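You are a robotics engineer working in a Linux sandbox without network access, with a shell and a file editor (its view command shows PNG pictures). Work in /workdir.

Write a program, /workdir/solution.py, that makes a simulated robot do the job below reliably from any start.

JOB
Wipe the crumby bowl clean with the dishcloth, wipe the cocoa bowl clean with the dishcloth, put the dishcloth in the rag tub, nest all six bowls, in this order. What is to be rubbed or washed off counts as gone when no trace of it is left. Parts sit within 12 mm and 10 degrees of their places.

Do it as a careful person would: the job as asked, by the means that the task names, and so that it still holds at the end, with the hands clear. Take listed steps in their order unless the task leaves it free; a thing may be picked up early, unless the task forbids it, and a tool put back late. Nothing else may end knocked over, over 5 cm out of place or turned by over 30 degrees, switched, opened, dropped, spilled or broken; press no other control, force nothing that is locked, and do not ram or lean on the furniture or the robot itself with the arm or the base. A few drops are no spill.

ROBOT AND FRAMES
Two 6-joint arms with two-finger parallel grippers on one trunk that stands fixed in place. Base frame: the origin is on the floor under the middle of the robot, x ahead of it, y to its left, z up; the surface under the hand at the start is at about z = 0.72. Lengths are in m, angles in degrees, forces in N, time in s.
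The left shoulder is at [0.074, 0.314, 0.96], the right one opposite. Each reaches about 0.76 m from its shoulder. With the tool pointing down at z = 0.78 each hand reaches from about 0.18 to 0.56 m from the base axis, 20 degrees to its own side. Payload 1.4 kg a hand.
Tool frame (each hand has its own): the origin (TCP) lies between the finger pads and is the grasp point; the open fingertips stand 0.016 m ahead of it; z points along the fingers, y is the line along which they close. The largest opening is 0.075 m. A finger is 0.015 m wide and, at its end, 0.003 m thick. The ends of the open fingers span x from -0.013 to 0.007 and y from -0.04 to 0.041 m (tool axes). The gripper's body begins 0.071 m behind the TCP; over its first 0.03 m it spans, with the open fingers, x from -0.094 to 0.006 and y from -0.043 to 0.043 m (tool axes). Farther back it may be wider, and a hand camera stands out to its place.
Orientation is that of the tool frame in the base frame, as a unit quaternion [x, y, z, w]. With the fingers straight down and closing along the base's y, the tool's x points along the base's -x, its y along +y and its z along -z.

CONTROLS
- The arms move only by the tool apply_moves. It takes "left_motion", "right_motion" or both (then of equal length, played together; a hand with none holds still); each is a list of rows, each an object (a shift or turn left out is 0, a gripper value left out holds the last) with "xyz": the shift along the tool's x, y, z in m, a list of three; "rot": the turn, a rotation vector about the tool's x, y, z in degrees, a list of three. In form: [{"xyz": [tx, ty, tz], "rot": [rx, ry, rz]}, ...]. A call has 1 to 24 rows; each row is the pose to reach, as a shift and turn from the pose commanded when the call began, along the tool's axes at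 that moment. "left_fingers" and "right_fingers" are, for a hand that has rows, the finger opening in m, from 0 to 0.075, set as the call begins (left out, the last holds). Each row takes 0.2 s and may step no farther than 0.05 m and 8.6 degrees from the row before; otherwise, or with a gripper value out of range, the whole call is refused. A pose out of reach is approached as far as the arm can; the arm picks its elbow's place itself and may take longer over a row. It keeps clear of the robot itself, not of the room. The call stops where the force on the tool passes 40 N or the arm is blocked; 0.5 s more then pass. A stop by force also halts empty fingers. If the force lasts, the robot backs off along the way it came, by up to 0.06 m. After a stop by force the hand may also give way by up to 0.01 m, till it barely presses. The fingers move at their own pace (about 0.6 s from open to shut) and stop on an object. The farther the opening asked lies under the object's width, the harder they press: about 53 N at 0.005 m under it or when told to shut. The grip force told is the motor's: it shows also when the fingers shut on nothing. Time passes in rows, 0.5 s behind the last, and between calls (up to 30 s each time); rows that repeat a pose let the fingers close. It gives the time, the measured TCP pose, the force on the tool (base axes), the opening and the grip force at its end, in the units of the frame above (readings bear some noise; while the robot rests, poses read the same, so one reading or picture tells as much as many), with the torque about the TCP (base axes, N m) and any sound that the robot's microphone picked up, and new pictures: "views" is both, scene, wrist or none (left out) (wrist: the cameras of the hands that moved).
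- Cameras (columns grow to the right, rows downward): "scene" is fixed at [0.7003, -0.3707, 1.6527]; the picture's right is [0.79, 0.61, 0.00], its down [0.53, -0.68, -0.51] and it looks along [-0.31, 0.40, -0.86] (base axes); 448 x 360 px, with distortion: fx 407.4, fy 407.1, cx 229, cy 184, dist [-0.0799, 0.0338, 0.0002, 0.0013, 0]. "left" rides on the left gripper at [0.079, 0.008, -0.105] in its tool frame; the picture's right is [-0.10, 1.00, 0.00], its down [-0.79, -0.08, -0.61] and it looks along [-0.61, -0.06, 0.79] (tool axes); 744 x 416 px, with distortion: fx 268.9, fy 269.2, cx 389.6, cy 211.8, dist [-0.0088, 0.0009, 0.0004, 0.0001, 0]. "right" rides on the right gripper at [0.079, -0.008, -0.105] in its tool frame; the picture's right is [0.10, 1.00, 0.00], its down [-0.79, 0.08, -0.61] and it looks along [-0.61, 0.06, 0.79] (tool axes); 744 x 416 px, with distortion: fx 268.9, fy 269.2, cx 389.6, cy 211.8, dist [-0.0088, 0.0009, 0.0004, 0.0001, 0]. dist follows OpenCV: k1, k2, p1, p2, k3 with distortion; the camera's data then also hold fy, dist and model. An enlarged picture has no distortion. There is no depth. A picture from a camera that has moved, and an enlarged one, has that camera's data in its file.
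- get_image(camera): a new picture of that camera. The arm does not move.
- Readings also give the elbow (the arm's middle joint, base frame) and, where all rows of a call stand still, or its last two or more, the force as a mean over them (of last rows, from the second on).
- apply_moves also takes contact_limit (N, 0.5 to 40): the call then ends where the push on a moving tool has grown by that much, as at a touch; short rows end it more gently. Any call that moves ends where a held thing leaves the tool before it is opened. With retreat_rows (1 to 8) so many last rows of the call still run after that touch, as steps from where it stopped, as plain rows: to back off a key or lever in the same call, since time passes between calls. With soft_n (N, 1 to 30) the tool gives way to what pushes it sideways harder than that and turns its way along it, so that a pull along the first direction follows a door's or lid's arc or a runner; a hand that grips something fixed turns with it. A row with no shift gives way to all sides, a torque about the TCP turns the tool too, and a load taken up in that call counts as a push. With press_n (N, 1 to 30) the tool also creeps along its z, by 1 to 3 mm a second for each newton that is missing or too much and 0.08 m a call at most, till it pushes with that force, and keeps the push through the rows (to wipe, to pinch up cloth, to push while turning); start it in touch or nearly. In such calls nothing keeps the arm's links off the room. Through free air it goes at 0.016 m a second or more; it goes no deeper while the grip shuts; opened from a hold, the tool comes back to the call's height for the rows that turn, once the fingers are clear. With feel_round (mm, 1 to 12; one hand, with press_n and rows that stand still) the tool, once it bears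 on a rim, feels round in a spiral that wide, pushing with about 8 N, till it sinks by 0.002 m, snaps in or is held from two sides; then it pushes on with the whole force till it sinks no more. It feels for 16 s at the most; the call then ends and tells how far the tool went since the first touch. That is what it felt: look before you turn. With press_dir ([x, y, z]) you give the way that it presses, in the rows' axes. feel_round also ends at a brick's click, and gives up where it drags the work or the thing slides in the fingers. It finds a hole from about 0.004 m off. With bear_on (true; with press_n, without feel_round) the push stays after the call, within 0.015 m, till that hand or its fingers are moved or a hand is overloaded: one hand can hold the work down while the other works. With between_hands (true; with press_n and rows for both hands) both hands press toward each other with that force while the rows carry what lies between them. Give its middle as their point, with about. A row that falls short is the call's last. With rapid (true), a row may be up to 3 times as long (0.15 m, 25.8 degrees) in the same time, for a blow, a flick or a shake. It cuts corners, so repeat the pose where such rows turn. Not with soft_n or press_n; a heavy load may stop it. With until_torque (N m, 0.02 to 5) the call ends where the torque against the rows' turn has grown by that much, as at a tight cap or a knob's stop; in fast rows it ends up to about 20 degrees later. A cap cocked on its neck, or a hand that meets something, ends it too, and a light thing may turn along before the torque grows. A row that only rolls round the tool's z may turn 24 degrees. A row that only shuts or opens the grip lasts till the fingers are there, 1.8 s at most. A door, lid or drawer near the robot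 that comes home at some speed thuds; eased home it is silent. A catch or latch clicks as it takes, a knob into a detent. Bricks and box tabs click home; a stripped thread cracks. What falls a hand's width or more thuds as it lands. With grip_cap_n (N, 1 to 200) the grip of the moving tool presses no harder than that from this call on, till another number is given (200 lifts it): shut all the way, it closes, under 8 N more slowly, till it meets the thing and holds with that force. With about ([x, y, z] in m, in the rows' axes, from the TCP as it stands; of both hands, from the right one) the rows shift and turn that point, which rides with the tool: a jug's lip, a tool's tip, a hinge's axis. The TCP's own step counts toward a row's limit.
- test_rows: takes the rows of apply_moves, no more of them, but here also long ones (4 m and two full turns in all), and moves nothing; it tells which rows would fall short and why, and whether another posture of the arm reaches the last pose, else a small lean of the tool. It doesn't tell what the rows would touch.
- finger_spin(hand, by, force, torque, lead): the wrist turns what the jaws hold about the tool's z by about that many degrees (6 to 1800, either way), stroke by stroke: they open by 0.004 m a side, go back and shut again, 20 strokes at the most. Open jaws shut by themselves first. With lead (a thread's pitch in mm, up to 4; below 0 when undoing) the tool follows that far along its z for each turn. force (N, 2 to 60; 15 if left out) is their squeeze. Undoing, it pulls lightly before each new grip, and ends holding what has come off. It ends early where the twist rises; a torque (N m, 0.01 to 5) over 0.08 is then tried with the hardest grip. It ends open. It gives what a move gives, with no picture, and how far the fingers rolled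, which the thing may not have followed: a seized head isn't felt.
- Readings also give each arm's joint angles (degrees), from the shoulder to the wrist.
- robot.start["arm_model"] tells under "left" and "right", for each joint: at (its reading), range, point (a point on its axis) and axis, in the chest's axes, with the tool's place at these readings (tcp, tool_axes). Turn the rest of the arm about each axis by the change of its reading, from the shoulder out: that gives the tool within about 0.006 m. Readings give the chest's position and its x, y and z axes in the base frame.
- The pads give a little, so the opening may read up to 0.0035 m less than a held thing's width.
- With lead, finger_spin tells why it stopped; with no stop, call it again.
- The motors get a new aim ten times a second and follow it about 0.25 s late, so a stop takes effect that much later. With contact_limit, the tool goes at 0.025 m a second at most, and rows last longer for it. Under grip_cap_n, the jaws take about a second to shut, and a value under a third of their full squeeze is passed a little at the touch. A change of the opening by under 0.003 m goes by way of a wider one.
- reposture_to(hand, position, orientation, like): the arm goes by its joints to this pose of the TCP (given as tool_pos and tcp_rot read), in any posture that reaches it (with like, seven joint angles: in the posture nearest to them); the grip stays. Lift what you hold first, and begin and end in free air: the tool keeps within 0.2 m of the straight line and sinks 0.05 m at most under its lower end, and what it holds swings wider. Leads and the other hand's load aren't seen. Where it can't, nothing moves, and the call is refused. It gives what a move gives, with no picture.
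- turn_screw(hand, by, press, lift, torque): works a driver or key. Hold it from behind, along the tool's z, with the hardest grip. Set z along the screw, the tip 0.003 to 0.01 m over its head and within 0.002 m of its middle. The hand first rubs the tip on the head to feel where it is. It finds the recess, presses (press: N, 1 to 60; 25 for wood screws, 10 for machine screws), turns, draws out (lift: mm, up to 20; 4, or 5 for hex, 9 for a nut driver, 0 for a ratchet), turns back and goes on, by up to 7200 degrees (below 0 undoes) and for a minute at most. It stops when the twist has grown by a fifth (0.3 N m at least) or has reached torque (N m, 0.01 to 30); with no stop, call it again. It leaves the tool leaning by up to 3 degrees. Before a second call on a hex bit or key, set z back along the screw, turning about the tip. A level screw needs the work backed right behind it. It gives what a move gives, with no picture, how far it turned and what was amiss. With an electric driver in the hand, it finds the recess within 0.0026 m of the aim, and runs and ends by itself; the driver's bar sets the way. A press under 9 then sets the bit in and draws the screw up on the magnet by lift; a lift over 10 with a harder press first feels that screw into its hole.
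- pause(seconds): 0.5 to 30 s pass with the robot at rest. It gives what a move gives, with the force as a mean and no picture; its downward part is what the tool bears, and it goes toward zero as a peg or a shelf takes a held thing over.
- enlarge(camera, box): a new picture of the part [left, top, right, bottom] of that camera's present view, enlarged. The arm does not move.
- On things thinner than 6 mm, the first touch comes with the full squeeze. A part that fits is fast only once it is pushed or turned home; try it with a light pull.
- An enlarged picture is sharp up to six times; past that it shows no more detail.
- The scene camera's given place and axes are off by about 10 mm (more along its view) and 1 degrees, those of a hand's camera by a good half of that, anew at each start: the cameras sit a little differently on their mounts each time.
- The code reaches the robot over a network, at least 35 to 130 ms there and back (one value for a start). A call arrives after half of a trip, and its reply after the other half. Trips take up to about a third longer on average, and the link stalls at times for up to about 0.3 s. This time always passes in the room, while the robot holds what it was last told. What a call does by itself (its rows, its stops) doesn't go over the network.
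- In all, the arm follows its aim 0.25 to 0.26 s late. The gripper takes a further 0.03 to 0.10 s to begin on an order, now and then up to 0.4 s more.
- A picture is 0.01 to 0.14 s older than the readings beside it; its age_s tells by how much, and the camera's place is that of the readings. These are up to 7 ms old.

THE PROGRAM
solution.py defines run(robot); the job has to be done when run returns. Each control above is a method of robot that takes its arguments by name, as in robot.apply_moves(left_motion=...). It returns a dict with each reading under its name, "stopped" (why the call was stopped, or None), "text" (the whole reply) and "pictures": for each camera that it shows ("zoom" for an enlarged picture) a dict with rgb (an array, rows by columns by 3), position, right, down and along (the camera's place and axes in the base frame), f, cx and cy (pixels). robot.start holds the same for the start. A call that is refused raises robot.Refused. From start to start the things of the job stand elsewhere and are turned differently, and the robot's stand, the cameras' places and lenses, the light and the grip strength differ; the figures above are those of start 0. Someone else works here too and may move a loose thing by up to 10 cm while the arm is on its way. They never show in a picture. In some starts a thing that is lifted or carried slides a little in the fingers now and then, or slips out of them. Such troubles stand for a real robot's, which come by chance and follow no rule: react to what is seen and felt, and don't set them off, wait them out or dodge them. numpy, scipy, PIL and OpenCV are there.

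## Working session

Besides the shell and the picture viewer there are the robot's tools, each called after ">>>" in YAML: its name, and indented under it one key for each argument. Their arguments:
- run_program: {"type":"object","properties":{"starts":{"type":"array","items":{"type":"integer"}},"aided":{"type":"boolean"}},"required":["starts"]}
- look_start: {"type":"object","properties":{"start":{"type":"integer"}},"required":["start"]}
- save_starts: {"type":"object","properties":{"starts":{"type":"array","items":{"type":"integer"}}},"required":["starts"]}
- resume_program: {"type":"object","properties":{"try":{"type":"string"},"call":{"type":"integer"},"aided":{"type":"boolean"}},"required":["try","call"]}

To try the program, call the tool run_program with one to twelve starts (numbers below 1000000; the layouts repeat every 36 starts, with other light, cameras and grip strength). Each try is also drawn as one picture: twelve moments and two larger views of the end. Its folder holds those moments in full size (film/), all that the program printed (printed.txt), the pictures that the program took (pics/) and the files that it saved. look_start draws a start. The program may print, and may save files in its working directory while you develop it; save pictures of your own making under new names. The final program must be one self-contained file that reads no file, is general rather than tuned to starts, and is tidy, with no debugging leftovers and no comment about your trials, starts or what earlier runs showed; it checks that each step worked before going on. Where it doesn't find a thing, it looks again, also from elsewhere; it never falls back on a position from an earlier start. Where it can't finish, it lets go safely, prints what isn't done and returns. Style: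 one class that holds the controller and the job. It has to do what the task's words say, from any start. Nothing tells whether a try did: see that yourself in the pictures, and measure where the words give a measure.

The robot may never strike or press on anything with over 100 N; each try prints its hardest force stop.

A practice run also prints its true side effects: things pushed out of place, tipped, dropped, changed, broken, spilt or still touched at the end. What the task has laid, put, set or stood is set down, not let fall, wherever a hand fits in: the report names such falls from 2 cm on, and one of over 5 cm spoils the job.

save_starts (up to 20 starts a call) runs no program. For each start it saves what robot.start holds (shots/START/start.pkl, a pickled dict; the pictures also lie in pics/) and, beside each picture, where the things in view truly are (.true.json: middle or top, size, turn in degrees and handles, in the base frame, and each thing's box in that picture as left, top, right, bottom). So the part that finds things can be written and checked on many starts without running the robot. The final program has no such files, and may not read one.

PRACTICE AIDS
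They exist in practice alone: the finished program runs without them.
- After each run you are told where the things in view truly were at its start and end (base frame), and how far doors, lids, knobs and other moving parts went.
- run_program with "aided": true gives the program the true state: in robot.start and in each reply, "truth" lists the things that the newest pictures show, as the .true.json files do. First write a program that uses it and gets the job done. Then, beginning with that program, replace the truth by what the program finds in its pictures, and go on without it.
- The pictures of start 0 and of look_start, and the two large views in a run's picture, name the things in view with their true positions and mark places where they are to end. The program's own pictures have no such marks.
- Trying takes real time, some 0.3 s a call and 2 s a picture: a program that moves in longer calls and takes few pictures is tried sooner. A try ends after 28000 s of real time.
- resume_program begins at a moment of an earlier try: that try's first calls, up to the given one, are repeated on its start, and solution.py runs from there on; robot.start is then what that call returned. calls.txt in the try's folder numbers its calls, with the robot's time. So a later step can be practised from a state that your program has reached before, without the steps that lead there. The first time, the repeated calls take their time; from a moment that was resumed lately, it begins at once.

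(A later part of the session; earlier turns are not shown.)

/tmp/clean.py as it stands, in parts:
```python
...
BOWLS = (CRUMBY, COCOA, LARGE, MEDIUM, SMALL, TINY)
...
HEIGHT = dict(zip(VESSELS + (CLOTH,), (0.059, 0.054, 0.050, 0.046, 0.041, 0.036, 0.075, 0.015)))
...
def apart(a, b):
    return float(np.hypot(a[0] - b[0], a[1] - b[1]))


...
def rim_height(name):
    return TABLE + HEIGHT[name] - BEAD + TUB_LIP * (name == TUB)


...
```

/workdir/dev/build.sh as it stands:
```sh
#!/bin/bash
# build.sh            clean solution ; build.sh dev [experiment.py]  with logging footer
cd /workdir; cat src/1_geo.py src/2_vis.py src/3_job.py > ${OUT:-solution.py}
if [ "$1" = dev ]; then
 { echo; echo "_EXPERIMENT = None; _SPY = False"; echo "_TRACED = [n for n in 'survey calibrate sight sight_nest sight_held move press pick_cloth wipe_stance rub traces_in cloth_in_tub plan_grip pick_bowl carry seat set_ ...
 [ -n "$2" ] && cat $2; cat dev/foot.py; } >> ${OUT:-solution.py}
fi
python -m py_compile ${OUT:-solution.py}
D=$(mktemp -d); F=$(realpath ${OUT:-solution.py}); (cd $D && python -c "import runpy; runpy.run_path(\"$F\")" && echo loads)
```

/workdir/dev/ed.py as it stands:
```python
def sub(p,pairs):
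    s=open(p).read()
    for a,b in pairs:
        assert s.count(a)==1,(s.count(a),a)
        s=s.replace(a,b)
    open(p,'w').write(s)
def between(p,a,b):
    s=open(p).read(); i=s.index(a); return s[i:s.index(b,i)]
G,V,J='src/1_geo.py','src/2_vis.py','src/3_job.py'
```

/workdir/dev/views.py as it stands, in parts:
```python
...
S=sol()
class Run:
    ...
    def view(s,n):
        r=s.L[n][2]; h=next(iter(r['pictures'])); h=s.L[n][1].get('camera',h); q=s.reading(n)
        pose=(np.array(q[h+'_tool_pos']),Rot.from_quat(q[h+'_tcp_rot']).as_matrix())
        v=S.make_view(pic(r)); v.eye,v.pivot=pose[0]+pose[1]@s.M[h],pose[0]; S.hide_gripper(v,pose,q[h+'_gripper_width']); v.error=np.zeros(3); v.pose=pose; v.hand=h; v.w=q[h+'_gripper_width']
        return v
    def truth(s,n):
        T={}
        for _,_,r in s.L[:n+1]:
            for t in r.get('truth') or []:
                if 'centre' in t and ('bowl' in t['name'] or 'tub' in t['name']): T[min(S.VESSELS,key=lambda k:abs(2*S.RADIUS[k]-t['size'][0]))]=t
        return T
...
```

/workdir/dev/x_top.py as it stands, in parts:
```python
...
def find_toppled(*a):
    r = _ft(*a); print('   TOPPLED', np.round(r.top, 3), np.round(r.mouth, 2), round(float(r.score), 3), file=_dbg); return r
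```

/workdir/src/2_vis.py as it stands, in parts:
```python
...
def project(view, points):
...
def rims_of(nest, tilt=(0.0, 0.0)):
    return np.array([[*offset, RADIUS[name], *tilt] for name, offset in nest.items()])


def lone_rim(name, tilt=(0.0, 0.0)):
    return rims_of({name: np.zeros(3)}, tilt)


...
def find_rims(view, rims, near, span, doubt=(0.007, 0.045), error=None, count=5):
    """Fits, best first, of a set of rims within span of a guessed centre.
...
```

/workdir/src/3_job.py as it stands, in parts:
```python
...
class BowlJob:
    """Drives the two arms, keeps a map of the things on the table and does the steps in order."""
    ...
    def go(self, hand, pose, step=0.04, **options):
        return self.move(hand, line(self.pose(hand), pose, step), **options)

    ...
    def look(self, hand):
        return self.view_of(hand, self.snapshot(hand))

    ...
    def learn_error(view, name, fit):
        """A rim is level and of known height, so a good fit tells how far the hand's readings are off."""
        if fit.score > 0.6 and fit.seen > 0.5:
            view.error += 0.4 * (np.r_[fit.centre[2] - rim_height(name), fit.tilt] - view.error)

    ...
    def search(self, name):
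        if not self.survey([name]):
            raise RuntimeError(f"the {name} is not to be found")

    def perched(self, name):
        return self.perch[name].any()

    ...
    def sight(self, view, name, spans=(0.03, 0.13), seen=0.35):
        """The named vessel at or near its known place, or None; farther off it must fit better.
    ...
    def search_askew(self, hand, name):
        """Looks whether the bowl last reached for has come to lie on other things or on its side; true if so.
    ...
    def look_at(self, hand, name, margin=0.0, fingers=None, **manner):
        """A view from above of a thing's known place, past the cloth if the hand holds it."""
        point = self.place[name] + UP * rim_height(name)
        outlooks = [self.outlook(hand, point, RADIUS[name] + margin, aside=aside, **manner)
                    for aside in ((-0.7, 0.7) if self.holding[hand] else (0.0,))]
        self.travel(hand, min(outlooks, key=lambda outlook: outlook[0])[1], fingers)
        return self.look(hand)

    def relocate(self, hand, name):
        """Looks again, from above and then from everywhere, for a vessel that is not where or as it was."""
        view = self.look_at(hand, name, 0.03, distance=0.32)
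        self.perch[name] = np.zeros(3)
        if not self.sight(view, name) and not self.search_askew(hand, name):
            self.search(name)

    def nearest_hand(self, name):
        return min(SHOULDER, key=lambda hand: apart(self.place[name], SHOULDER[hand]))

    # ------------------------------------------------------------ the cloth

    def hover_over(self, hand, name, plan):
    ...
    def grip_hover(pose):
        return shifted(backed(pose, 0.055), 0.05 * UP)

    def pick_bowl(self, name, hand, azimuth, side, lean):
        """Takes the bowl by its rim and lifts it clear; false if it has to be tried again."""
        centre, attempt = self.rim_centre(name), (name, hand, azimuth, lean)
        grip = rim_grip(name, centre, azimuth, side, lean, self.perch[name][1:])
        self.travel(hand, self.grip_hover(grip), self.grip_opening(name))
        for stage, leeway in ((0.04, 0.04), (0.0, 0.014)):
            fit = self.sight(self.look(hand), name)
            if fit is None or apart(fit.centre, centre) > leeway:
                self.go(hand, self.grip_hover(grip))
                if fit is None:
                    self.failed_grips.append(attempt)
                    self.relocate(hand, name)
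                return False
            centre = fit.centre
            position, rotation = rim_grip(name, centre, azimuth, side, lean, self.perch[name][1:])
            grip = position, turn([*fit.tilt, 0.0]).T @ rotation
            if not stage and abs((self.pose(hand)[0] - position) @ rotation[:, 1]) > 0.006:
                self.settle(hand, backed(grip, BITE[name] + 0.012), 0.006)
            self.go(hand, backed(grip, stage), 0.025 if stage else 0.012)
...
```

```bash
cd /workdir && cat > dev/t_psight.py <<'E'
import sys,re,glob,os,numpy as np
rows=[]
for d in sorted(sum((glob.glob(f'runs/{a}_start*') for a in sys.argv[1:]),[])):
    if not os.path.exists(d+'/dbg.txt'): continue
    T=open(d+'/dbg.txt').read().split('\n')
    for i,line in enumerate(T):
        m=re.match(r'(\d+)-(\d+) t\d+ pick_bowl (\w+) .*?(left|right) .*-> (\w+)',line)
        if not m: continue
        a,b=int(m[1]),int(m[2]); k=0
        for l in T[:i]:
            s=re.match(r'(\d+)-(\d+) t\d+ sight (\w+) .*-> fit.* s([\d.]+) v([\d.]+) ?(err\S+ \S+ \S+)?',l)
            if s and a<int(s[1])<=b and s[3]==m[3] and k<2:
                rows.append((float(s[4]),float(s[5]),k,m[3],d[5:],s[1],m[5],s[6])); k+=1
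rows.sort(); print(len(rows), np.percentile([r[0] for r in rows],[0.5,1,3,10,50]).round(2))
for r in rows[:36]: print(*r)
E
python dev/t_psight.py 033 034 035 036 037 038 039 040 041 045 046; grep -n "sight\|pick_bowl\|TOPP\|askew" runs/045_start368/dbg.txt | head -30
```

```text
715 [0.49 0.51 0.56 0.63 0.77]
0.41 0.84 1 tiny 045_start368 4 False err[-3.6, 3.2, -18.4]
0.46 0.84 1 medium 038_start245 222 True err[3.9, -9.2, 1.1]
0.47 0.84 1 medium 034_start182 188 True err[-1.3, -1.9, 13.1]
0.48 1.0 0 tiny 045_start368 2 False err[-7.2, 3.7, -11.0]
0.49 0.83 1 medium 037_start199 158 True err[-1.8, -4.3, -5.8]
0.49 0.83 1 medium 038_start245 129 True err[-0.6, -5.0, -1.0]
0.51 0.75 0 cocoa 037_start236 43 True err[5.3, 13.4, 7.3]
0.51 0.76 0 medium 034_start182 186 True err[2.0, -5.8, 7.1]
0.51 0.84 1 medium 038_start237 126 True err[8.9, 6.5, -10.7]
0.51 0.84 1 medium 041_start303 124 True err[9.7, 1.4, 2.7]
0.52 0.83 1 medium 040_start264 139 True err[1.7, 0.5, -3.2]
0.52 0.84 1 medium 040_start258 125 True err[-3.4, -3.4, 5.6]
0.53 0.6 0 cocoa 038_start241 37 False err[28.8, 21.0, -25.3]
0.53 0.82 1 medium 040_start259 203 True err[1.2, -3.5, -1.0]
0.53 0.86 1 medium 036_start188 106 True err[3.8, -0.7, -2.3]
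0.53 0.89 0 medium 041_start290 145 True err[-2.7, -9.1, 19.1]
0.53 1.0 0 tiny 039_start251 32 True err[16.2, 3.7, -6.2]
0.54 1.0 0 small 037_start236 176 True err[-8.2, -26.8, -5.7]
0.55 0.82 0 medium 037_start199 156 True err[-3.0, -7.6, -5.5]
0.55 0.82 1 tiny 037_start192 207 True err[-1.5, -3.8, 2.5]
0.55 0.85 1 small 037_start236 178 True err[-5.5, -23.4, -5.1]
0.56 0.79 1 tiny 041_start303 188 True err[-8.5, 10.2, 3.3]
0.56 0.82 1 medium 036_start194 125 True err[-2.1, -1.1, -11.0]
0.56 0.84 1 medium 036_start192 68 True err[1.6, 3.9, 5.9]
0.56 0.85 1 medium 038_start240 150 True err[2.9, 3.6, 4.5]
0.56 0.91 0 medium 040_start264 137 True err[-4.2, 0.4, -3.2]
0.56 1.0 0 medium 040_start260 217 True err[-0.8, 3.9, 7.6]
0.57 0.78 0 medium 034_start182 276 False err[151.9, -90.1, 35.1]
0.57 0.81 1 tiny 036_start195 134 True err[-7.3, 11.8, 3.3]
0.57 0.86 1 medium 040_start266 126 True err[-0.3, -2.8, -7.6]
0.57 0.86 1 tiny 036_start190 185 True err[6.8, 2.2, 4.9]
0.57 0.91 0 small 037_start192 148 True err[3.8, -5.2, 0.2]
0.57 0.92 0 medium 041_start303 122 True err[10.0, 5.4, -2.9]
0.58 0.79 1 medium 037_start198 117 False err[8.1, 3.3, -5.0]
0.58 0.83 1 medium 034_start187 152 True err[6.1, -6.7, -12.1]
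0.58 0.87 1 medium 040_start260 219 True err[3.8, 0.4, -4.0]
3:2-2 t343 sight tiny prep bowl -> fit[378.8, 271.7, 757.0] tilt[0.5, -2.9] s0.48 v1.00 err[-7.2, 3.7, -11.0] E0,0.0,0.0
5:4-4 t344 sight tiny prep bowl -> fit[382.4, 271.2, 749.6] tilt[1.7, -1.9] s0.41 v0.84 err[-3.6, 3.2, -18.4] E0,0.0,0.0
11:0-8 t350 pick_bowl tiny prep bowl left 3.403 -1 0.332 -> False 
15:10-10 t354 sight tiny prep bowl -> fit[419.8, 256.7, 752.9] tilt[0.5, 1.2] s0.77 v0.87 err[-3.2, 0.7, -1.1] E-0,0.2,0.5
17:12-12 t356 sight tiny prep bowl -> fit[422.7, 255.1, 752.4] tilt[1.0, 0.4] s0.79 v0.84 err[-0.3, -0.9, -1.6] E-1,0.5,0.4
21:17-17 t361 sight_held left -> None p[-7.3, 0.2, 2.1] a[-21.5, 0.4] w0.0075 F51.8
22:8-17 t361 pick_bowl tiny prep bowl left 2.094 1 0.332 -> True 
25:20-20 t364 sight_held left -> None p[-5.5, 0.1, 8.3] a[-31.1, 5.1] w0.0069 F51.7
27:22-22 t366 sight_held left -> None p[-5.1, 0.0, 6.9] a[-31.8, 4.4] w0.0069 F52.1
28:22-22 t366 sight_nest -> fit[492.3, 97.5, 778.2] tilt[1.1, 1.5] s0.82 v0.62 err[-2.7, -1.5, 0.7] E-0,0.7,0.9
31:24-24 t367 sight_held left -> None p[-4.8, 0.6, 5.0] a[-32.5, 4.1] w0.0069 F52.1
34:26-26 t369 sight_held left -> None p[-3.8, 0.1, 5.9] a[-28.4, 2.5] w0.0069 F51.7
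37:28-28 t370 sight_held left -> None p[-5.3, 0.3, 8.8] a[-29.7, 6.0] w0.0069 F51.9
```

```bash
cd /workdir && PYTHONPATH=dev python - <<'E'
from ed import *
sub(J,[('''        view = self.look_at(hand, name, 0.03, distance=0.32)
        self.perch[name] = np.zeros(3)
        if not self.sight(view, name) and not self.search_askew(hand, name):
            self.search(name)
''','''        view = self.look_at(hand, name, 0.03, distance=0.32)
        self.perch[name] = np.zeros(3)
        fit = self.sight(view, name)
        if self.doubtful(name, fit, 0.55) and not self.search_askew(hand, name) and fit is None:
            self.search(name)

    def doubtful(self, name, fit, least):
        """True if there is no fit, or a poor one of a bowl that the fingers may have tipped over."""
        return fit is None or (name == self.handled and not self.perched(name) and fit.score < least)
'''),
('''        for stage, leeway in ((0.04, 0.04), (0.0, 0.014)):
            fit = self.sight(self.look(hand), name)
            if fit is None or apart(fit.centre, centre) > leeway:
                self.go(hand, self.grip_hover(grip))
                if fit is None:
''','''        for stage, leeway, least in ((0.04, 0.04, 0.52), (0.0, 0.014, 0.44)):
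            fit = self.sight(self.look(hand), name)
            if self.doubtful(name, fit, least) or apart(fit.centre, centre) > leeway:
                self.go(hand, self.grip_hover(grip))
                if self.doubtful(name, fit, least):
''')])
E
dev/build.sh dev dev/x_top.py
```

```text
loads
```

>>> resume_program:
  try: "042_start368"
  call: 251
  aided: true

```text
start 368: the program ran to its end; ended at 534 s after 93 calls; force stops 0; side effects: none; picture: runs/047_start368/film.png
truly, at the start (base frame, m): dishcloth middle [0.415, -0.298, 0.725]; crumby bowl middle [0.563, 0.09, 0.75], turned -90.0 degrees; cocoa bowl middle [0.416, -0.116, 0.747], turned -90.0 degrees; rag tub top [0.705, -0.187, 0.724], turned -86.0 degrees; prep bowl middle [0.466, 0.294, 0.745], turned -94.0 degrees; prep bowl middle [0.794, 0.249, 0.743], turned 47.0 degrees; prep bowl middle [0.466, 0.464, 0.74], turned 18.0 degrees; prep bowl middle [0.391, 0.064, 0.738], turned -84.0 degrees
truly, at the end (base frame, m): dishcloth middle [0.711, -0.187, 0.736]; crumby bowl middle [0.495, 0.099, 0.75], turned -70.0 degrees; cocoa bowl middle [0.499, 0.102, 0.749], turned -90.0 degrees; rag tub top [0.705, -0.187, 0.724], turned -86.0 degrees; prep bowl middle [0.501, 0.099, 0.749], turned -107.0 degrees; prep bowl middle [0.497, 0.097, 0.749], turned 54.0 degrees; prep bowl middle [0.5, 0.099, 0.749], turned -13.0 degrees; prep bowl middle [0.386, 0.268, 0.752], turned -99.0 degrees
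truly, parts that move: pastry box lid flap turns from 90 (shut) to 0 (open) degrees: 0 at the start, 0 to 0 on the way, 0 at the end
```

```bash
cd /workdir && cat runs/047_start368/printed.txt; grep -v " move " runs/047_start368/dbg.txt | cut -c1-220 | head -70
```

```text
0-0 t341 plan_grip tiny prep bowl -> (left, 3.403, -1, 0.332) 
2-2 t343 sight tiny prep bowl -> fit[379.1, 274.0, 758.2] tilt[1.6, -3.3] s0.45 v1.00 err[-6.9, 6.0, -9.8] E0,0.0,0.0
5-5 t345 sight tiny prep bowl -> None  E0,0.0,0.0
5-13 t360 search_askew left tiny prep bowl -> True perch[50.2, 43.8, 48.6] at[0.414, 0.171, 0.0] TRUE[0.386, 0.268, 0.752] t65 
3-13 t360 relocate left tiny prep bowl -> None perch[50.2, 43.8, 48.6] at[0.414, 0.171, 0.0] TRUE[0.386, 0.268, 0.752] t65 
0-13 t360 pick_bowl tiny prep bowl left 3.403 -1 0.332 -> False 
0-13 t360 transfer tiny prep bowl -> False 
13-13 t360 plan_grip tiny prep bowl -> (right, 3.403, 1, 0.454) 
16-16 t374 sight tiny prep bowl -> None  E0,0.0,0.0
19-19 t378 sight tiny prep bowl -> None  E0,0.0,0.0
19-27 t393 search_askew right tiny prep bowl -> True perch[-1.2, -8.6, 17.4] at[0.504, 0.109, 0.0] TRUE[0.386, 0.268, 0.752] t65 
17-27 t393 relocate right tiny prep bowl -> None perch[-1.2, -8.6, 17.4] at[0.504, 0.109, 0.0] TRUE[0.386, 0.268, 0.752] t65 
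13-27 t393 pick_bowl tiny prep bowl right 3.403 1 0.454 -> False 
13-27 t393 transfer tiny prep bowl -> False 
27-27 t393 plan_grip tiny prep bowl -> (left, 2.356, -1, 0.332) 
31-31 t410 sight tiny prep bowl -> None  E0,0.0,0.0
34-34 t412 sight tiny prep bowl -> None  E0,0.0,0.0
34-42 t427 search_askew left tiny prep bowl -> True perch[24.3, 49.4, -21.0] at[0.433, 0.008, 0.0] TRUE[0.386, 0.268, 0.752] t65 
32-42 t427 relocate left tiny prep bowl -> None perch[24.3, 49.4, -21.0] at[0.433, 0.008, 0.0] TRUE[0.386, 0.268, 0.752] t65 
27-42 t427 pick_bowl tiny prep bowl left 2.356 -1 0.332 -> False 
27-42 t427 transfer tiny prep bowl -> False 
42-42 t427 plan_grip tiny prep bowl -> (right, 2.618, 1, 0.332) 
45-45 t441 sight tiny prep bowl -> None  E0,0.0,0.0
48-48 t446 sight tiny prep bowl -> None  E0,0.0,0.0
56-56 t460 sight_nest -> fit[489.7, 106.5, 782.6] tilt[-2.7, 2.3] s0.72 v0.81 err[-5.3, 7.5, 5.1] E2,-1.1,0.9
56-56 t460 sight rag tub -> None  E2,-1.1,0.9
56-56 t460 sight_nest -> fit[494.4, 103.7, 784.1] tilt[-2.0, 2.3] s0.74 v0.66 err[-0.6, 4.7, 6.6] E4,-1.4,1.5
56-56 t460 sight rag tub -> None  E4,-1.4,1.5
56-56 t460 sight_nest -> fit[489.5, 104.8, 786.3] tilt[-2.9, 2.6] s0.76 v0.92 err[-5.5, 5.8, 8.8] E6,-2.0,1.9
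56-56 t460 sight rag tub -> None  E6,-2.0,1.9
56-56 t460 sight_nest -> fit[493.6, 101.0, 784.9] tilt[-2.4, 2.4] s0.81 v0.94 err[-1.4, 2.0, 7.4] E7,-2.2,2.1
56-56 t460 sight rag tub -> None  E7,-2.2,2.1
   TOPPLED [0.498 0.113 0.794] [-0.34 -0.94  0.  ] 0.177
56-56 t460 set_upright tiny prep bowl -> False 
48-56 t460 search_askew right tiny prep bowl -> False perch[0.0, 0.0, 0.0] at[0.433, 0.008, 0.0] TRUE[0.386, 0.268, 0.752] t65 
56-92 t532 survey -> True cru[-2, 1] coc[-5, -1] lar[-7, 2] med[-3, 4] sma[-6, 2] tin[-223, -42] rag[1, -6] dis[26, -9]
56-92 t532 search tiny prep bowl -> None 
46-92 t532 relocate right tiny prep bowl -> None perch[0.0, 0.0, 0.0] at[0.163, 0.226, 0.0] TRUE[0.386, 0.268, 0.752] t65 
42-92 t532 pick_bowl tiny prep bowl right 2.618 1 0.332 -> False 
42-92 t532 transfer tiny prep bowl -> False 
cpu 76
```

```bash
cd /workdir && ls -t dev/*.py | head -12; cat dev/views.py; cat $(ls -t dev/t_top*.py | head -1); grep -H "search_askew" runs/03[3-9]_*/dbg.txt runs/04*/dbg.txt | cut -c1-200
```

```text
dev/t_psight.py
dev/x_top.py
dev/t_top.py
dev/t_line.py
dev/uv.py
dev/solution_v13.py
dev/t_stance.py
dev/solution_v12.py
dev/x_cdrop.py
dev/fake.py
dev/t_sn.py
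dev/x_drop.py
"""calibrated views of a logged run"""
import sys,re; sys.path.insert(0,'dev')
from rl import *
from scipy.spatial.transform import Rotation as Rot
S=sol()
class Run:
    def __init__(s,run):
        s.L=load(run); s.dbg=open(f'runs/{run}/dbg.txt').read().split('\n'); s.M={}
        for line in s.dbg:
            m=re.match(r'\S+ \S+ calibrate (\w+) -> None (.*)',line)
            if m: s.M[m[1]]=np.array(eval(m[2]))/1000
    def reading(s,n):
        while 'left_tool_pos' not in s.L[n][2]: n-=1
        return s.L[n][2]
    def view(s,n):
        r=s.L[n][2]; h=next(iter(r['pictures'])); h=s.L[n][1].get('camera',h); q=s.reading(n)
        pose=(np.array(q[h+'_tool_pos']),Rot.from_quat(q[h+'_tcp_rot']).as_matrix())
        v=S.make_view(pic(r)); v.eye,v.pivot=pose[0]+pose[1]@s.M[h],pose[0]; S.hide_gripper(v,pose,q[h+'_gripper_width']); v.error=np.zeros(3); v.pose=pose; v.hand=h; v.w=q[h+'_gripper_width']
        return v
    def truth(s,n):
        T={}
        for _,_,r in s.L[:n+1]:
            for t in r.get('truth') or []:
                if 'centre' in t and ('bowl' in t['name'] or 'tub' in t['name']): T[min(S.VESSELS,key=lambda k:abs(2*S.RADIUS[k]-t['size'][0]))]=t
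        return T
def draw(v,*rims,g=0.7):
    im=(255*(v.rgb/255)**g).astype(np.uint8).copy()
    for k,r in enumerate(rims):
        for p in S.project(v,r).reshape(-1,2)[::2]: cv2.circle(im,tuple(np.round(p).astype(int).tolist()),1,[(255,0,0),(0,255,0),(0,120,255),(255,255,0)][k%4],-1)
    return im
import sys,time; sys.path.insert(0,'dev')
from uv import *
R=URun('042_start368'); ims=[]; R.job.error['left'][:]=[-.005,0,0.0]
Q=Run('038_start240'); qs=[k for k in range(217,237) if Q.L[k][0]=='get_image']; print(qs, [l[-20:] for l in Q.dbg if re.match(r'20\d-.* sight',l)][-2:])
def mute(v,c,nest):
    f=S.find_rims(v,S.rims_of(nest),np.array([*c,S.rim_height(S.CRUMBY)]),.03)[0]
    if f.score>.45:
        S.BowlJob.learn_error(v,S.CRUMBY,f)
        cv2.polylines(v.edges,S.project(v,S.tilted(f.centre+S.rim_points(S.rims_of(nest),60),f.tilt,v.pivot)).astype(np.int32),True,(0,0),int(os.environ.get('W',9)))
    print('  (%.2f)'%f.score,end='')
def nest(o): return {n:np.array([x/1000,y/1000,S.HEIGHT[n]-S.HEIGHT[S.CRUMBY]+k*.002]) for k,(n,(x,y)) in enumerate(zip(S.BOWLS,[(0,0)]+o))}
def test(V,near,name=S.TINY):
    e=np.array([.005,.017,.04]) if near[0]>.5 else np.array([-.005,0,0.])
    for v in V:
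        v.error=e; mute(v,*(([.563,.139],nest([(2,-3),(1,-2),(0,3),(0,6)])) if near[0]>.5 else ([.495,.099],nest([(4,3),(6,0),(2,-2),(5,0)]))))
    t=time.time(); f=S.find_toppled(V,name,np.array([*near,S.rim_height(name)])); sc,C,sh=S.find_toppled.dbg
    i,*at=S.peaks(sc,1)[0]; c=C[tuple(at)]
    far=np.linalg.norm(C-c,axis=-1)>0.03; dirs=[k for k in range(36) if np.cos(np.radians(10*(k-i)))<.5]
    print('%.1fs'%(time.time()-t),np.round(f.top,3),i*10,'s%.3f elsewhere %.3f otherdir %.3f'%(f.score,sc.max(0)[far].max(),sc[dirs].max()))
    for v in V[:1]+V[-1:]:
        v=S.levelled(v); u,w=S.project(v,c).astype(int); im=cv2.resize(np.pad(draw(v),((80,80),(80,80),(0,0)))[w+20:w+140,u+20:u+140],None,fx=3,fy=3,interpolation=cv2.INTER_CUBIC)
        for p in S.project(v,c+sh[i]).reshape(-1,2): cv2.circle(im,tuple(np.round((p-[u-60,w-60])*3+1).astype(int).tolist()),2,(255,0,0),-1)
        ims.append(im)
for ns in ((257,259),(261,263),(257,259,261,263)): test([R.view(n,.032) for n in ns],[.383,.263])
for ns in ((218,220),(222,224),(218,220,222,224),(230,232,234,236),(230,232),(234,236)): test([Q.view(n) for n in ns],[.536,.146])
mosaic(ims,'dev/a.png',6,250)
runs/034_start182/dbg.txt:64-66 t94 search_askew left large prep bowl -> True perch[49.7, 1.4, -0.7] at[0.545, 0.024, 0.0] TRUE[0.502, 0.139, 0.771] t39 [0.66, 0.67, 0.61, 0.32, 0.44, 0.38, 0.35, 0.38
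runs/034_start182/dbg.txt:76-78 t124 search_askew left large prep bowl -> True perch[47.9, 1.2, 0.0] at[0.558, 0.008, 0.0] TRUE[0.502, 0.139, 0.771] t39 [0.31, 0.19, 0.09, 0.57, 0.66, 0.29, 0.54, 0.32
runs/034_start182/dbg.txt:227-229 t318 search_askew right medium prep bowl -> True perch[59.6, -4.5, -0.9] at[0.635, -0.105, 0.0] TRUE[0.535, -0.12, 0.769] t54 [0.55, 0.64, 0.68, 0.05, 0.44, 0.29, 0.1
runs/034_start182/dbg.txt:239-241 t352 search_askew right medium prep bowl -> True perch[28.0, -8.1, -11.1] at[0.666, -0.106, 0.0] TRUE[0.535, -0.12, 0.769] t54 [0.16, 0.54, 0.31, 0.12, 0.35, -0.26, 0
runs/034_start182/dbg.txt:281-283 t405 search_askew right medium prep bowl -> True perch[59.9, 3.0, -4.5] at[0.527, -0.092, 0.0] TRUE[0.365, -0.04, 0.743] t0 [0.75, 0.41, 0.23, 0.22, 0.31, 0.0, 0.03, 
runs/034_start182/dbg.txt:297-299 t428 search_askew right medium prep bowl -> True perch[60.3, 3.0, -3.0] at[0.532, -0.088, 0.0] TRUE[0.365, -0.04, 0.743] t0 [0.7, 0.7, 0.34, 0.32, 0.37, 0.25, 0.16, 0
runs/034_start183/dbg.txt:149-151 t207 search_askew left small prep bowl -> True perch[51.6, 6.7, 2.5] at[0.489, 0.059, 0.0] TRUE[0.484, 0.054, 0.795] t7 [0.72, 0.23, 0.1, 0.23, 0.17, 0.12, 0.14, -0.0
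runs/034_start185/dbg.txt:90-92 t117 search_askew left medium prep bowl -> True perch[57.7, -21.8, -15.1] at[0.458, 0.121, 0.0] TRUE[0.498, 0.255, 0.767] t51 [0.62, 0.28, 0.29, 0.33, 0.3, -0.13, 0.13,
runs/034_start185/dbg.txt:100-102 t138 search_askew left medium prep bowl -> True perch[62.2, 20.5, -8.6] at[0.465, 0.092, 0.0] TRUE[0.498, 0.255, 0.767] t51 [0.58, 0.39, 0.34, 0.43, 0.42, 0.31, 0.35,
runs/034_start185/dbg.txt:115-117 t165 search_askew left medium prep bowl -> True perch[79.3, 6.5, -2.2] at[0.432, 0.087, 0.0] TRUE[0.498, 0.255, 0.767] t51 [0.45, 0.69, 0.36, 0.33, 0.12, 0.18, 0.11, 
runs/034_start185/dbg.txt:133-135 t196 search_askew left medium prep bowl -> True perch[79.0, 7.0, -0.6] at[0.43, 0.087, 0.0] TRUE[0.498, 0.255, 0.767] t51 [0.12, 0.68, 0.28, 0.42, 0.17, -0.03, 0.17, 
runs/034_start185/dbg.txt:152-154 t233 search_askew left medium prep bowl -> True perch[60.4, -2.6, -3.8] at[0.475, 0.124, 0.0] TRUE[0.498, 0.255, 0.767] t51 [0.57, 0.49, 0.27, 0.36, 0.39, 0.38, 0.19,
runs/034_start185/dbg.txt:170-172 t275 search_askew right medium prep bowl -> True perch[60.6, 0.5, -4.0] at[0.444, 0.107, 0.0] TRUE[0.498, 0.255, 0.767] t51 [0.62, 0.43, 0.43, 0.23, 0.37, -0.16, 0.23
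runs/034_start185/dbg.txt:192-194 t318 search_askew right medium prep bowl -> True perch[77.7, 0.7, 1.5] at[0.431, 0.102, 0.0] TRUE[0.498, 0.255, 0.767] t51 [0.53, 0.58, 0.43, -0.01, -0.06, 0.28, 0.12
runs/034_start185/dbg.txt:210-212 t359 search_askew right medium prep bowl -> True perch[63.5, 5.8, -1.2] at[0.48, 0.067, 0.0] TRUE[0.498, 0.255, 0.767] t51 [0.5, 0.45, 0.38, -0.03, 0.19, -0.01, 0.12,
runs/034_start186/dbg.txt:172-174 t241 search_askew left small prep bowl -> True perch[55.5, 5.5, 4.2] at[0.526, 0.034, 0.0] TRUE[0.53, 0.045, 0.795] t8 [0.7, 0.65, 0.25, 0.27, 0.01, 0.13, 0.15, 0.21,
runs/034_start187/dbg.txt:84-86 t123 search_askew left large prep bowl -> True perch[50.3, 0.1, 1.5] at[0.552, 0.169, 0.0] TRUE[0.473, 0.273, 0.771] t40 [0.7, 0.53, 0.34, 0.56, 0.37, 0.23, 0.25, -0.02
runs/034_start187/dbg.txt:223-225 t325 search_askew left small prep bowl -> True perch[54.1, 5.9, 3.1] at[0.549, 0.176, 0.0] TRUE[0.548, 0.181, 0.794] t7 [0.69, 0.67, 0.27, 0.02, 0.29, 0.26, 0.13, 0.1
runs/034_start187/dbg.txt:282-284 t416 search_askew left tiny prep bowl -> True perch[52.6, 0.8, 6.4] at[0.522, 0.129, 0.0] TRUE[0.515, 0.136, 0.791] t9 [0.08, 0.25, 0.23, -0.18, 0.3, 0.64, 0.35, 0.65
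runs/034_start187/dbg.txt:298-300 t455 search_askew left tiny prep bowl -> True perch[55.0, 0.9, 5.8] at[0.521, 0.13, 0.0] TRUE[0.515, 0.136, 0.791] t9 [0.31, 0.36, 0.58, 0.07, 0.25, 0.03, 0.1, -0.02,
runs/034_start187/dbg.txt:314-316 t492 search_askew left tiny prep bowl -> True perch[55.5, 0.7, 6.5] at[0.521, 0.131, 0.0] TRUE[0.515, 0.136, 0.791] t9 [0.3, 0.28, 0.59, 0.6, 0.22, 0.25, 0.3, 0.27, 0
runs/034_start187/dbg.txt:330-332 t531 search_askew left tiny prep bowl -> True perch[53.7, 0.6, 5.7] at[0.522, 0.131, 0.0] TRUE[0.515, 0.136, 0.791] t9 [0.23, 0.03, 0.4, 0.39, 0.56, 0.56, -0.0, 0.04,
runs/034_start187/dbg.txt:346-348 t570 search_askew left tiny prep bowl -> True perch[54.4, 1.5, 6.0] at[0.522, 0.131, 0.0] TRUE[0.515, 0.136, 0.791] t9 [0.32, 0.39, 0.57, 0.56, 0.32, 0.35, -0.03, 0.0
runs/034_start187/dbg.txt:362-364 t609 search_askew left tiny prep bowl -> True perch[52.9, 0.2, 5.7] at[0.523, 0.13, 0.0] TRUE[0.515, 0.136, 0.791] t9 [0.33, 0.29, 0.57, 0.24, 0.17, -0.37, 0.25, 0.25
runs/034_start187/dbg.txt:377-379 t640 search_askew left tiny prep bowl -> True perch[48.2, -0.8, 4.6] at[0.517, 0.13, 0.0] TRUE[0.515, 0.136, 0.791] t9 [0.24, 0.3, -0.33, 0.26, 0.31, 0.66, 0.66, 0.34
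runs/036_start188/dbg.txt:72-76 t108 search_askew left large prep bowl -> True perch[59.5, 0.4, 0.6] at[0.531, 0.195, 0.0] TRUE[0.53, 0.195, 0.804] t0 [0.88, 0.03, -0.45, -0.06, 0.04, 0.21, 0.19, 0.27
runs/036_start188/dbg.txt:172-176 t232 search_askew left small prep bowl -> True perch[6.9, -44.5, -16.8] at[0.538, 0.26, 0.0] TRUE[0.54, 0.246, 0.759] t49 [0.14, 0.16, 0.1, 0.06, 0.09, 0.21, 0.24, -0
runs/036_start188/dbg.txt:222-226 t296 search_askew left tiny prep bowl -> True perch[8.3, -0.1, -29.8] at[0.447, 0.085, 0.0] TRUE[0.456, 0.087, 0.749] t33 [0.84, -0.35, -0.02, -0.18, -0.03, -0.22, -0
runs/036_start189/dbg.txt:40-44 t66 search_askew right cocoa bowl -> True perch[54.9, -2.2, -1.5] at[0.522, -0.109, 0.0] TRUE[0.518, -0.092, 0.806] t0 [0.67, 0.65, -0.07, 0.64, 0.18, 0.34, -0.19, 0.25
runs/036_start190/dbg.txt:63-67 t95 search_askew left large prep bowl -> True perch[14.0, -33.0, -27.9] at[0.323, 0.178, 0.0] TRUE[0.333, 0.167, 0.773] t44 [0.3, 0.34, -0.26, -0.22, -0.09, 0.13, 0.15,
runs/036_start190/dbg.txt:169-173 t238 search_askew left tiny prep bowl -> False perch[0.0, 0.0, 0.0] at[0.364, 0.043, 0.0] TRUE[0.369, 0.048, 0.792] t9 [0.49, 0.48, -0.31, 0.19, 0.1, -1.57, -0.11, -0
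runs/036_start190/dbg.txt:177-181 t259 search_askew left tiny prep bowl -> True perch[51.5, -1.5, 4.8] at[0.375, 0.045, 0.0] TRUE[0.369, 0.048, 0.792] t9 [0.58, 0.59, 0.04, 0.14, 0.19, 0.17, 0.16, 0.1
runs/036_start191/dbg.txt:199-203 t262 search_askew right tiny prep bowl -> False perch[0.0, 0.0, 0.0] at[0.386, -0.018, 0.0] TRUE[0.365, -0.023, 0.748] t27 [0.37, -1.87, -0.01, -0.69, -0.11, -0.04, 0
runs/036_start191/dbg.txt:236-240 t326 search_askew right tiny prep bowl -> True perch[14.3, -0.4, -25.3] at[0.36, -0.011, 0.0] TRUE[0.365, -0.023, 0.748] t27 [0.58, 0.1, -0.09, -0.47, -0.15, -0.13, -
runs/036_start192/dbg.txt:83-87 t126 search_askew left medium prep bowl -> False perch[0.0, 0.0, 0.0] at[0.561, 0.156, 0.0] TRUE[0.555, 0.16, 0.802] t0 [0.5, 0.14, 0.25, -0.05, -0.3, 0.01, 0.11, -0.15
runs/036_start193/dbg.txt:144-149 t181 search_askew left small prep bowl -> False perch[0.0, 0.0, 0.0] at[0.566, 0.141, 0.0] TRUE[0.549, 0.155, 0.759] t52 [-0.18, -0.04, -0.19, 0.17, 0.24, -0.25, 0.07
runs/036_start194/dbg.txt:116-120 t151 search_askew left medium prep bowl -> True perch[5.2, -5.7, 9.7] at[0.565, 0.194, 0.0] TRUE[0.564, 0.191, 0.749] t9 [0.11, 0.11, -0.14, -0.13, 0.48, -0.54, 0.08,
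runs/036_start194/dbg.txt:188-192 t256 search_askew left tiny prep bowl -> False perch[0.0, 0.0, 0.0] at[0.382, 0.034, 0.0] TRUE[0.346, 0.041, 0.738] t0 [0.23, 0.34, 0.25, 0.39, -0.46, -0.01, -0.56, -
runs/036_start195/dbg.txt:79-83 t118 search_askew left medium prep bowl -> True perch[17.8, 38.9, -5.4] at[0.416, 0.124, 0.0] TRUE[0.416, 0.121, 0.77] t37 [0.06, 0.12, 0.19, 0.01, 0.11, 0.27, -0.74, -
runs/036_start195/dbg.txt:149-153 t215 search_askew left tiny prep bowl -> False perch[0.0, 0.0, 0.0] at[0.351, 0.098, 0.0] TRUE[0.367, 0.102, 0.789] t10 [0.36, -0.17, -0.67, 0.05, -0.17, 0.08, -0.28,
runs/036_start195/dbg.txt:157-161 t235 search_askew left tiny prep bowl -> False perch[0.0, 0.0, 0.0] at[0.351, 0.098, 0.0] TRUE[0.367, 0.102, 0.789] t10 [0.42, -0.21, -0.63, -0.37, -0.06, -0.01, -0.4
runs/037_start192/dbg.txt:142-146 t200 search_askew left small prep bowl -> True perch[53.6, 7.5, 0.1] at[0.459, 0.156, 0.0] TRUE[0.458, 0.163, 0.798] t9 
runs/037_start192/dbg.txt:193-201 t286 search_askew right tiny prep bowl -> True perch[52.5, 0.8, 7.8] at[0.413, 0.055, 0.0] TRUE[0.393, 0.074, 0.797] t10 
runs/037_start193/dbg.txt:92-102 t155 search_askew left medium prep bowl -> False perch[0.0, 0.0, 0.0] at[0.628, 0.085, 0.0] TRUE[0.618, 0.064, 0.772] t45 
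runs/037_start193/dbg.txt:107-117 t197 search_askew left medium prep bowl -> True perch[26.0, 44.8, -7.9] at[0.613, 0.053, 0.0] TRUE[0.618, 0.064, 0.772] t45 
runs/037_start193/dbg.txt:231-235 t364 search_askew left tiny prep bowl -> True perch[56.3, 1.2, 8.0] at[0.562, 0.029, 0.0] TRUE[0.558, 0.025, 0.79] t8 
runs/037_start196/dbg.txt:204-212 t298 search_askew left small prep bowl -> True perch[10.8, -31.8, -14.9] at[0.45, 0.206, 0.0] TRUE[0.452, 0.211, 0.756] t37 
runs/037_start196/dbg.txt:257-265 t382 search_askew left tiny prep bowl -> True perch[60.1, -2.3, 11.7] at[0.453, 0.067, 0.0] TRUE[0.453, 0.08, 0.793] t11 
runs/037_start197/dbg.txt:172-176 t251 search_askew left tiny prep bowl -> True perch[51.9, 2.1, 7.7] at[0.522, -0.0, 0.0] TRUE[0.518, -0.006, 0.789] t9 
runs/037_start198/dbg.txt:137-141 t223 search_askew left medium prep bowl -> True perch[57.3, 0.4, -0.2] at[0.591, 0.116, 0.0] TRUE[0.59, 0.11, 0.802] t0 
runs/037_start198/dbg.txt:222-230 t358 search_askew left tiny prep bowl -> False perch[0.0, 0.0, 0.0] at[0.37, 0.042, 0.0] TRUE[0.371, 0.033, 0.738] t0 
runs/037_start199/dbg.txt:122-126 t167 search_askew left large prep bowl -> True perch[22.6, -6.0, -41.5] at[0.393, 0.169, 0.0] TRUE[0.406, 0.168, 0.772] t44 
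runs/037_start199/dbg.txt:230-234 t319 search_askew left small prep bowl -> True perch[54.1, -0.2, -1.9] at[0.48, 0.199, 0.0] TRUE[0.475, 0.205, 0.8] t0 
runs/037_start199/dbg.txt:278-282 t391 search_askew left tiny prep bowl -> True perch[22.8, -11.0, 38.7] at[0.556, 0.14, 0.0] TRUE[0.548, 0.142, 0.761] t40 
runs/037_start236/dbg.txt:29-29 t48 search_askew right crumby bowl -> False perch[0.0, 0.0, 0.0] at[0.464, -0.013, 0.0] TRUE[0.483, -0.004, 0.75] t0 
runs/037_start236/dbg.txt:153-161 t231 search_askew left small prep bowl -> False perch[0.0, 0.0, 0.0] at[0.473, 0.037, 0.0] TRUE[0.474, 0.019, 0.766] t42 
runs/037_start236/dbg.txt:165-173 t260 search_askew left small prep bowl -> True perch[24.9, 39.9, 10.0] at[0.473, 0.004, 0.0] TRUE[0.474, 0.019, 0.766] t42 
runs/037_start236/dbg.txt:220-228 t348 search_askew right tiny prep bowl -> True perch[58.7, 0.1, -2.3] at[0.384, -0.049, 0.0] TRUE[0.377, -0.037, 0.797] t0 
runs/038_start237/dbg.txt:140-144 t188 search_askew left medium prep bowl -> True perch[58.8, 8.7, -5.5] at[0.487, 0.16, 0.0] TRUE[0.488, 0.162, 0.799] t10 
runs/038_start237/dbg.txt:220-228 t307 search_askew left tiny prep bowl -> True perch[56.2, 6.5, 8.8] at[0.388, 0.151, 0.0] TRUE[0.387, 0.149, 0.796] t10 
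runs/038_start238/dbg.txt:63-67 t102 search_askew right large prep bowl -> True perch[58.6, 0.7, -0.7] at[0.429, 0.004, 0.0] TRUE[0.425, 0.008, 0.804] t0 
runs/038_start238/dbg.txt:153-157 t221 search_askew left small prep bowl -> True perch[53.9, 5.7, 3.2] at[0.456, -0.017, 0.0] TRUE[0.46, -0.001, 0.795] t7 
runs/038_start239/dbg.txt:126-134 t179 search_askew left small prep bowl -> True perch[-5.6, -10.3, -6.1] at[0.373, 0.256, 0.0] TRUE[0.372, 0.247, 0.748] t15 
runs/038_start239/dbg.txt:182-186 t261 search_askew left tiny prep bowl -> True perch[21.6, 14.7, 37.7] at[0.453, 0.118, 0.0] TRUE[0.437, 0.118, 0.762] t41 
runs/038_start240/dbg.txt:83-91 t130 search_askew left large prep bowl -> True perch[20.8, -39.9, -16.5] at[0.488, 0.29, 0.0] TRUE[0.494, 0.28, 0.772] t42 
runs/038_start240/dbg.txt:138-146 t219 search_askew left medium prep bowl -> True perch[57.5, 0.8, -1.0] at[0.614, 0.231, 0.0] TRUE[0.614, 0.231, 0.802] t0 
runs/038_start240/dbg.txt:216-224 t342 search_askew left tiny prep bowl -> False perch[0.0, 0.0, 0.0] at[0.536, 0.146, 0.0] TRUE[0.548, 0.145, 0.763] t65 
runs/038_start240/dbg.txt:228-236 t370 search_askew left tiny prep bowl -> False perch[0.0, 0.0, 0.0] at[0.536, 0.146, 0.0] TRUE[0.548, 0.145, 0.763] t65 
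runs/038_start240/dbg.txt:277-285 t458 search_askew left tiny prep bowl -> False perch[0.0, 0.0, 0.0] at[0.186, 0.218, 0.0] TRUE[0.548, 0.145, 0.763] t65 
runs/038_start240/dbg.txt:326-334 t543 search_askew left tiny prep bowl -> False perch[0.0, 0.0, 0.0] at[0.185, 0.214, 0.0] TRUE[0.548, 0.145, 0.763] t65 
runs/038_start240/dbg.txt:375-383 t629 search_askew left tiny prep bowl -> False perch[0.0, 0.0, 0.0] at[0.182, 0.218, 0.0] TRUE[0.548, 0.145, 0.763] t65 
runs/038_start240/dbg.txt:424-432 t714 search_askew left tiny prep bowl -> False perch[0.0, 0.0, 0.0] at[0.184, 0.216, 0.0] TRUE[0.548, 0.145, 0.763] t65 
runs/038_start241/dbg.txt:42-46 t68 search_askew right cocoa bowl -> True perch[20.3, 29.9, -14.9] at[0.433, -0.183, 0.0] TRUE[0.438, -0.154, 0.776] t35 
runs/038_start241/dbg.txt:174-182 t271 search_askew right tiny prep bowl -> True perch[59.6, 0.4, -1.2] at[0.413, -0.052, 0.0] TRUE[0.412, -0.041, 0.797] t0 
runs/038_start242/dbg.txt:93-97 t116 search_askew left large prep bowl -> True perch[20.0, -16.4, -38.2] at[0.448, 0.192, 0.0] TRUE[0.456, 0.18, 0.772] t41 
runs/038_start242/dbg.txt:186-194 t251 search_askew left tiny prep bowl -> True perch[42.9, 22.4, -32.0] at[0.572, 0.123, 0.0] TRUE[0.472, 0.053, 0.749] t33 
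runs/038_start242/dbg.txt:199-209 t291 search_askew left tiny prep bowl -> False perch[0.0, 0.0, 0.0] at[0.572, 0.123, 0.0] TRUE[0.472, 0.053, 0.749] t33 
runs/038_start242/dbg.txt:242-250 t367 search_askew left tiny prep bowl -> True perch[7.3, 9.2, -29.4] at[0.468, 0.06, 0.0] TRUE[0.472, 0.053, 0.749] t33 
runs/038_start244/dbg.txt:39-43 t69 search_askew right cocoa bowl -> True perch[22.9, 31.5, -13.6] at[0.483, -0.168, 0.0] TRUE[0.486, -0.155, 0.775] t35 
runs/038_start244/dbg.txt:110-115 t170 search_askew left medium prep bowl -> True perch[9.4, -38.6, 23.1] at[0.653, 0.136, 0.0] TRUE[0.64, 0.125, 0.766] t48 
runs/038_start244/dbg.txt:163-173 t278 search_askew left small prep bowl -> True perch[24.6, 41.4, 28.9] at[0.551, 0.003, 0.0] TRUE[0.547, 0.013, 0.768] t49 
runs/038_start244/dbg.txt:224-229 t366 search_askew right tiny prep bowl -> True perch[53.7, -2.2, 7.0] at[0.507, -0.03, 0.0] TRUE[0.502, -0.027, 0.791] t10 
runs/038_start245/dbg.txt:80-88 t128 search_askew right large prep bowl -> True perch[21.3, -24.7, -28.6] at[0.399, 0.08, 0.0] TRUE[0.414, 0.062, 0.772] t40 
runs/038_start245/dbg.txt:144-154 t240 search_askew left medium prep bowl -> True perch[46.4, -19.7, -26.0] at[0.499, -0.049, 0.0] TRUE[0.692, -0.042, 0.743] t0 
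runs/038_start245/dbg.txt:160-168 t274 search_askew right medium prep bowl -> True perch[48.2, -23.3, -33.0] at[0.491, -0.036, 0.0] TRUE[0.692, -0.042, 0.743] t0 
runs/038_start245/dbg.txt:173-181 t304 search_askew right medium prep bowl -> False perch[0.0, 0.0, 0.0] at[0.491, -0.036, 0.0] TRUE[0.692, -0.042, 0.743] t0 
runs/038_start245/dbg.txt:283-291 t484 search_askew right tiny prep bowl -> True perch[61.2, -3.6, 6.4] at[0.428, -0.087, 0.0] TRUE[0.427, -0.09, 0.796] t7 
runs/046_start240/dbg.txt:4-16 t363 search_askew left tiny prep bowl -> True perch[0.0, 0.0, 0.0] at[0.517, 0.149, 0.0] TRUE[0.558, 0.146, 0.749] t0 
runs/047_start368/dbg.txt:5-13 t360 search_askew left tiny prep bowl -> True perch[50.2, 43.8, 48.6] at[0.414, 0.171, 0.0] TRUE[0.386, 0.268, 0.752] t65 
runs/047_start368/dbg.txt:19-27 t393 search_askew right tiny prep bowl -> True perch[-1.2, -8.6, 17.4] at[0.504, 0.109, 0.0] TRUE[0.386, 0.268, 0.752] t65 
runs/047_start368/dbg.txt:34-42 t427 search_askew left tiny prep bowl -> True perch[24.3, 49.4, -21.0] at[0.433, 0.008, 0.0] TRUE[0.386, 0.268, 0.752] t65 
runs/047_start368/dbg.txt:48-56 t460 search_askew right tiny prep bowl -> False perch[0.0, 0.0, 0.0] at[0.433, 0.008, 0.0] TRUE[0.386, 0.268, 0.752] t65 
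```

```bash
cd /workdir && cat > dev/t_top2.py <<'E'
import sys,time; sys.path.insert(0,'dev')
from views import *
from multiprocessing import Pool
def work(run):
    out=[]; Q=Run(run)
    if not Q.M: Q.M={'left': np.array([.0833, .0117, -.109]), 'right': np.array([.0835, -.0066, -.1002])}
    for i,line in enumerate(Q.dbg):
        m=re.match(r'(\d+)-(\d+) t\d+ search_askew (\w+) (.*) -> (\w+) perch(\[.*?\]) at(\[.*?\]) TRUE(\[.*?\]) t(\d+)',line)
        if not m: continue
        ns=[k for k in range(int(m[1])+1,int(m[2])+1) if Q.L[k][0]=='get_image']
        if len(ns)<4: continue
        name=m[4]; T=Q.truth(int(m[2])); E=[re.search(r' E(\S+)',l) for l in Q.dbg[:i] if ' sight' in l]; E=[e for e in E if e]
        e=np.array(eval(E[-1][1]))*[.001,1/57.3,1/57.3]
        c=np.array(T[S.CRUMBY]['centre']); nest={n:np.r_[(np.array(T[n]['centre'])-c)[:2],S.HEIGHT[n]-S.HEIGHT[S.CRUMBY]+k*.002] for k,n in enumerate(S.BOWLS[:S.BOWLS.index(name)])}
        V=[Q.view(n) for n in ns]
        for v in V:
            v.error=e
            for rims,p in [(S.rims_of(nest),np.r_[c[:2],S.rim_height(S.CRUMBY)])]+[(S.lone_rim(n),np.r_[T[n]['centre'][:2],S.rim_height(n)]) for n in T if n not in nest and n!=name]:
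                f=S.find_rims(v,rims,p,.03)[0]
                if f.score>.45 and f.seen>.3:
                    if len(rims)==len(nest) and rims[0,3]>.1: S.BowlJob.learn_error(v,S.CRUMBY,f)
                    cv2.polylines(v.edges,S.project(v,f.rims).astype(np.int32),True,(0,0),8)
        tr=np.array(eval(m[8]))
        f=S.find_toppled(V,name,np.r_[tr[:2],S.rim_height(name)])
        out.append(f'{run} {m[1]} {name[:5]} askew={m[5]} off{S.apart(eval(m[7]),tr):.3f} true t{m[9]} z{tr[2]} TOP s{f.score:.3f} off{S.apart(f.top,tr):.3f}')
    return out
runs=[os.path.basename(d) for a in sys.argv[1:] for d in sorted(glob.glob(f'runs/{a}_start*'))]
with Pool(6) as p:
    for o in p.imap(work,runs):
        for l in o: print(l)
E
nproc; OMP_NUM_THREADS=1 python dev/t_top2.py 037 038 047
```

```text
2
loads
037_start192 193 tiny  askew=True off0.028 true t10 z0.797 TOP s0.164 off0.111
037_start193 92 mediu askew=False off0.023 true t45 z0.772 TOP s0.149 off0.012
037_start193 107 mediu askew=True off0.012 true t45 z0.772 TOP s0.146 off0.012
037_start196 204 small askew=True off0.005 true t37 z0.756 TOP s0.223 off0.027
037_start196 257 tiny  askew=True off0.013 true t11 z0.793 TOP s0.143 off0.048
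037_start198 222 tiny  askew=False off0.009 true t0 z0.738 TOP s0.305 off0.015
037_start236 153 small askew=False off0.018 true t42 z0.766 TOP s0.163 off0.005
037_start236 165 small askew=True off0.015 true t42 z0.766 TOP s0.157 off0.005
037_start236 220 tiny  askew=True off0.014 true t0 z0.797 TOP s0.171 off0.112
038_start237 220 tiny  askew=True off0.002 true t10 z0.796 TOP s0.206 off0.100
038_start239 126 small askew=True off0.009 true t15 z0.748 TOP s0.275 off0.010
038_start240 83 large askew=True off0.012 true t42 z0.772 TOP s0.136 off0.013
038_start240 138 mediu askew=True off0.000 true t0 z0.802 TOP s0.183 off0.036
038_start240 216 tiny  askew=False off0.012 true t65 z0.763 TOP s0.269 off0.005
038_start240 228 tiny  askew=False off0.012 true t65 z0.763 TOP s0.276 off0.006
038_start240 277 tiny  askew=False off0.369 true t65 z0.763 TOP s0.186 off0.005
038_start240 326 tiny  askew=False off0.369 true t65 z0.763 TOP s0.168 off0.005
038_start240 375 tiny  askew=False off0.373 true t65 z0.763 TOP s0.185 off0.007
038_start240 424 tiny  askew=False off0.371 true t65 z0.763 TOP s0.179 off0.007
038_start241 174 tiny  askew=True off0.011 true t0 z0.797 TOP s0.172 off0.107
038_start242 186 tiny  askew=True off0.122 true t33 z0.749 TOP s0.234 off0.006
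038_start242 199 tiny  askew=False off0.122 true t33 z0.749 TOP s0.124 off0.009
038_start242 242 tiny  askew=True off0.008 true t33 z0.749 TOP s0.236 off0.006
038_start244 163 small askew=True off0.011 true t49 z0.768 TOP s0.159 off0.019
038_start245 80 large askew=True off0.023 true t40 z0.772 TOP s0.181 off0.020
038_start245 144 mediu askew=True off0.193 true t0 z0.743 TOP s0.158 off0.009
038_start245 160 mediu askew=True off0.201 true t0 z0.743 TOP s0.183 off0.025
038_start245 173 mediu askew=False off0.201 true t0 z0.743 TOP s0.155 off0.043
038_start245 283 tiny  askew=True off0.003 true t7 z0.796 TOP s0.163 off0.094
047_start368 5 tiny  askew=True off0.101 true t65 z0.752 TOP s0.335 off0.007
047_start368 19 tiny  askew=True off0.198 true t65 z0.752 TOP s0.200 off0.005
047_start368 34 tiny  askew=True off0.264 true t65 z0.752 TOP s0.134 off0.012
047_start368 48 tiny  askew=False off0.264 true t65 z0.752 TOP s0.176 off0.015
```

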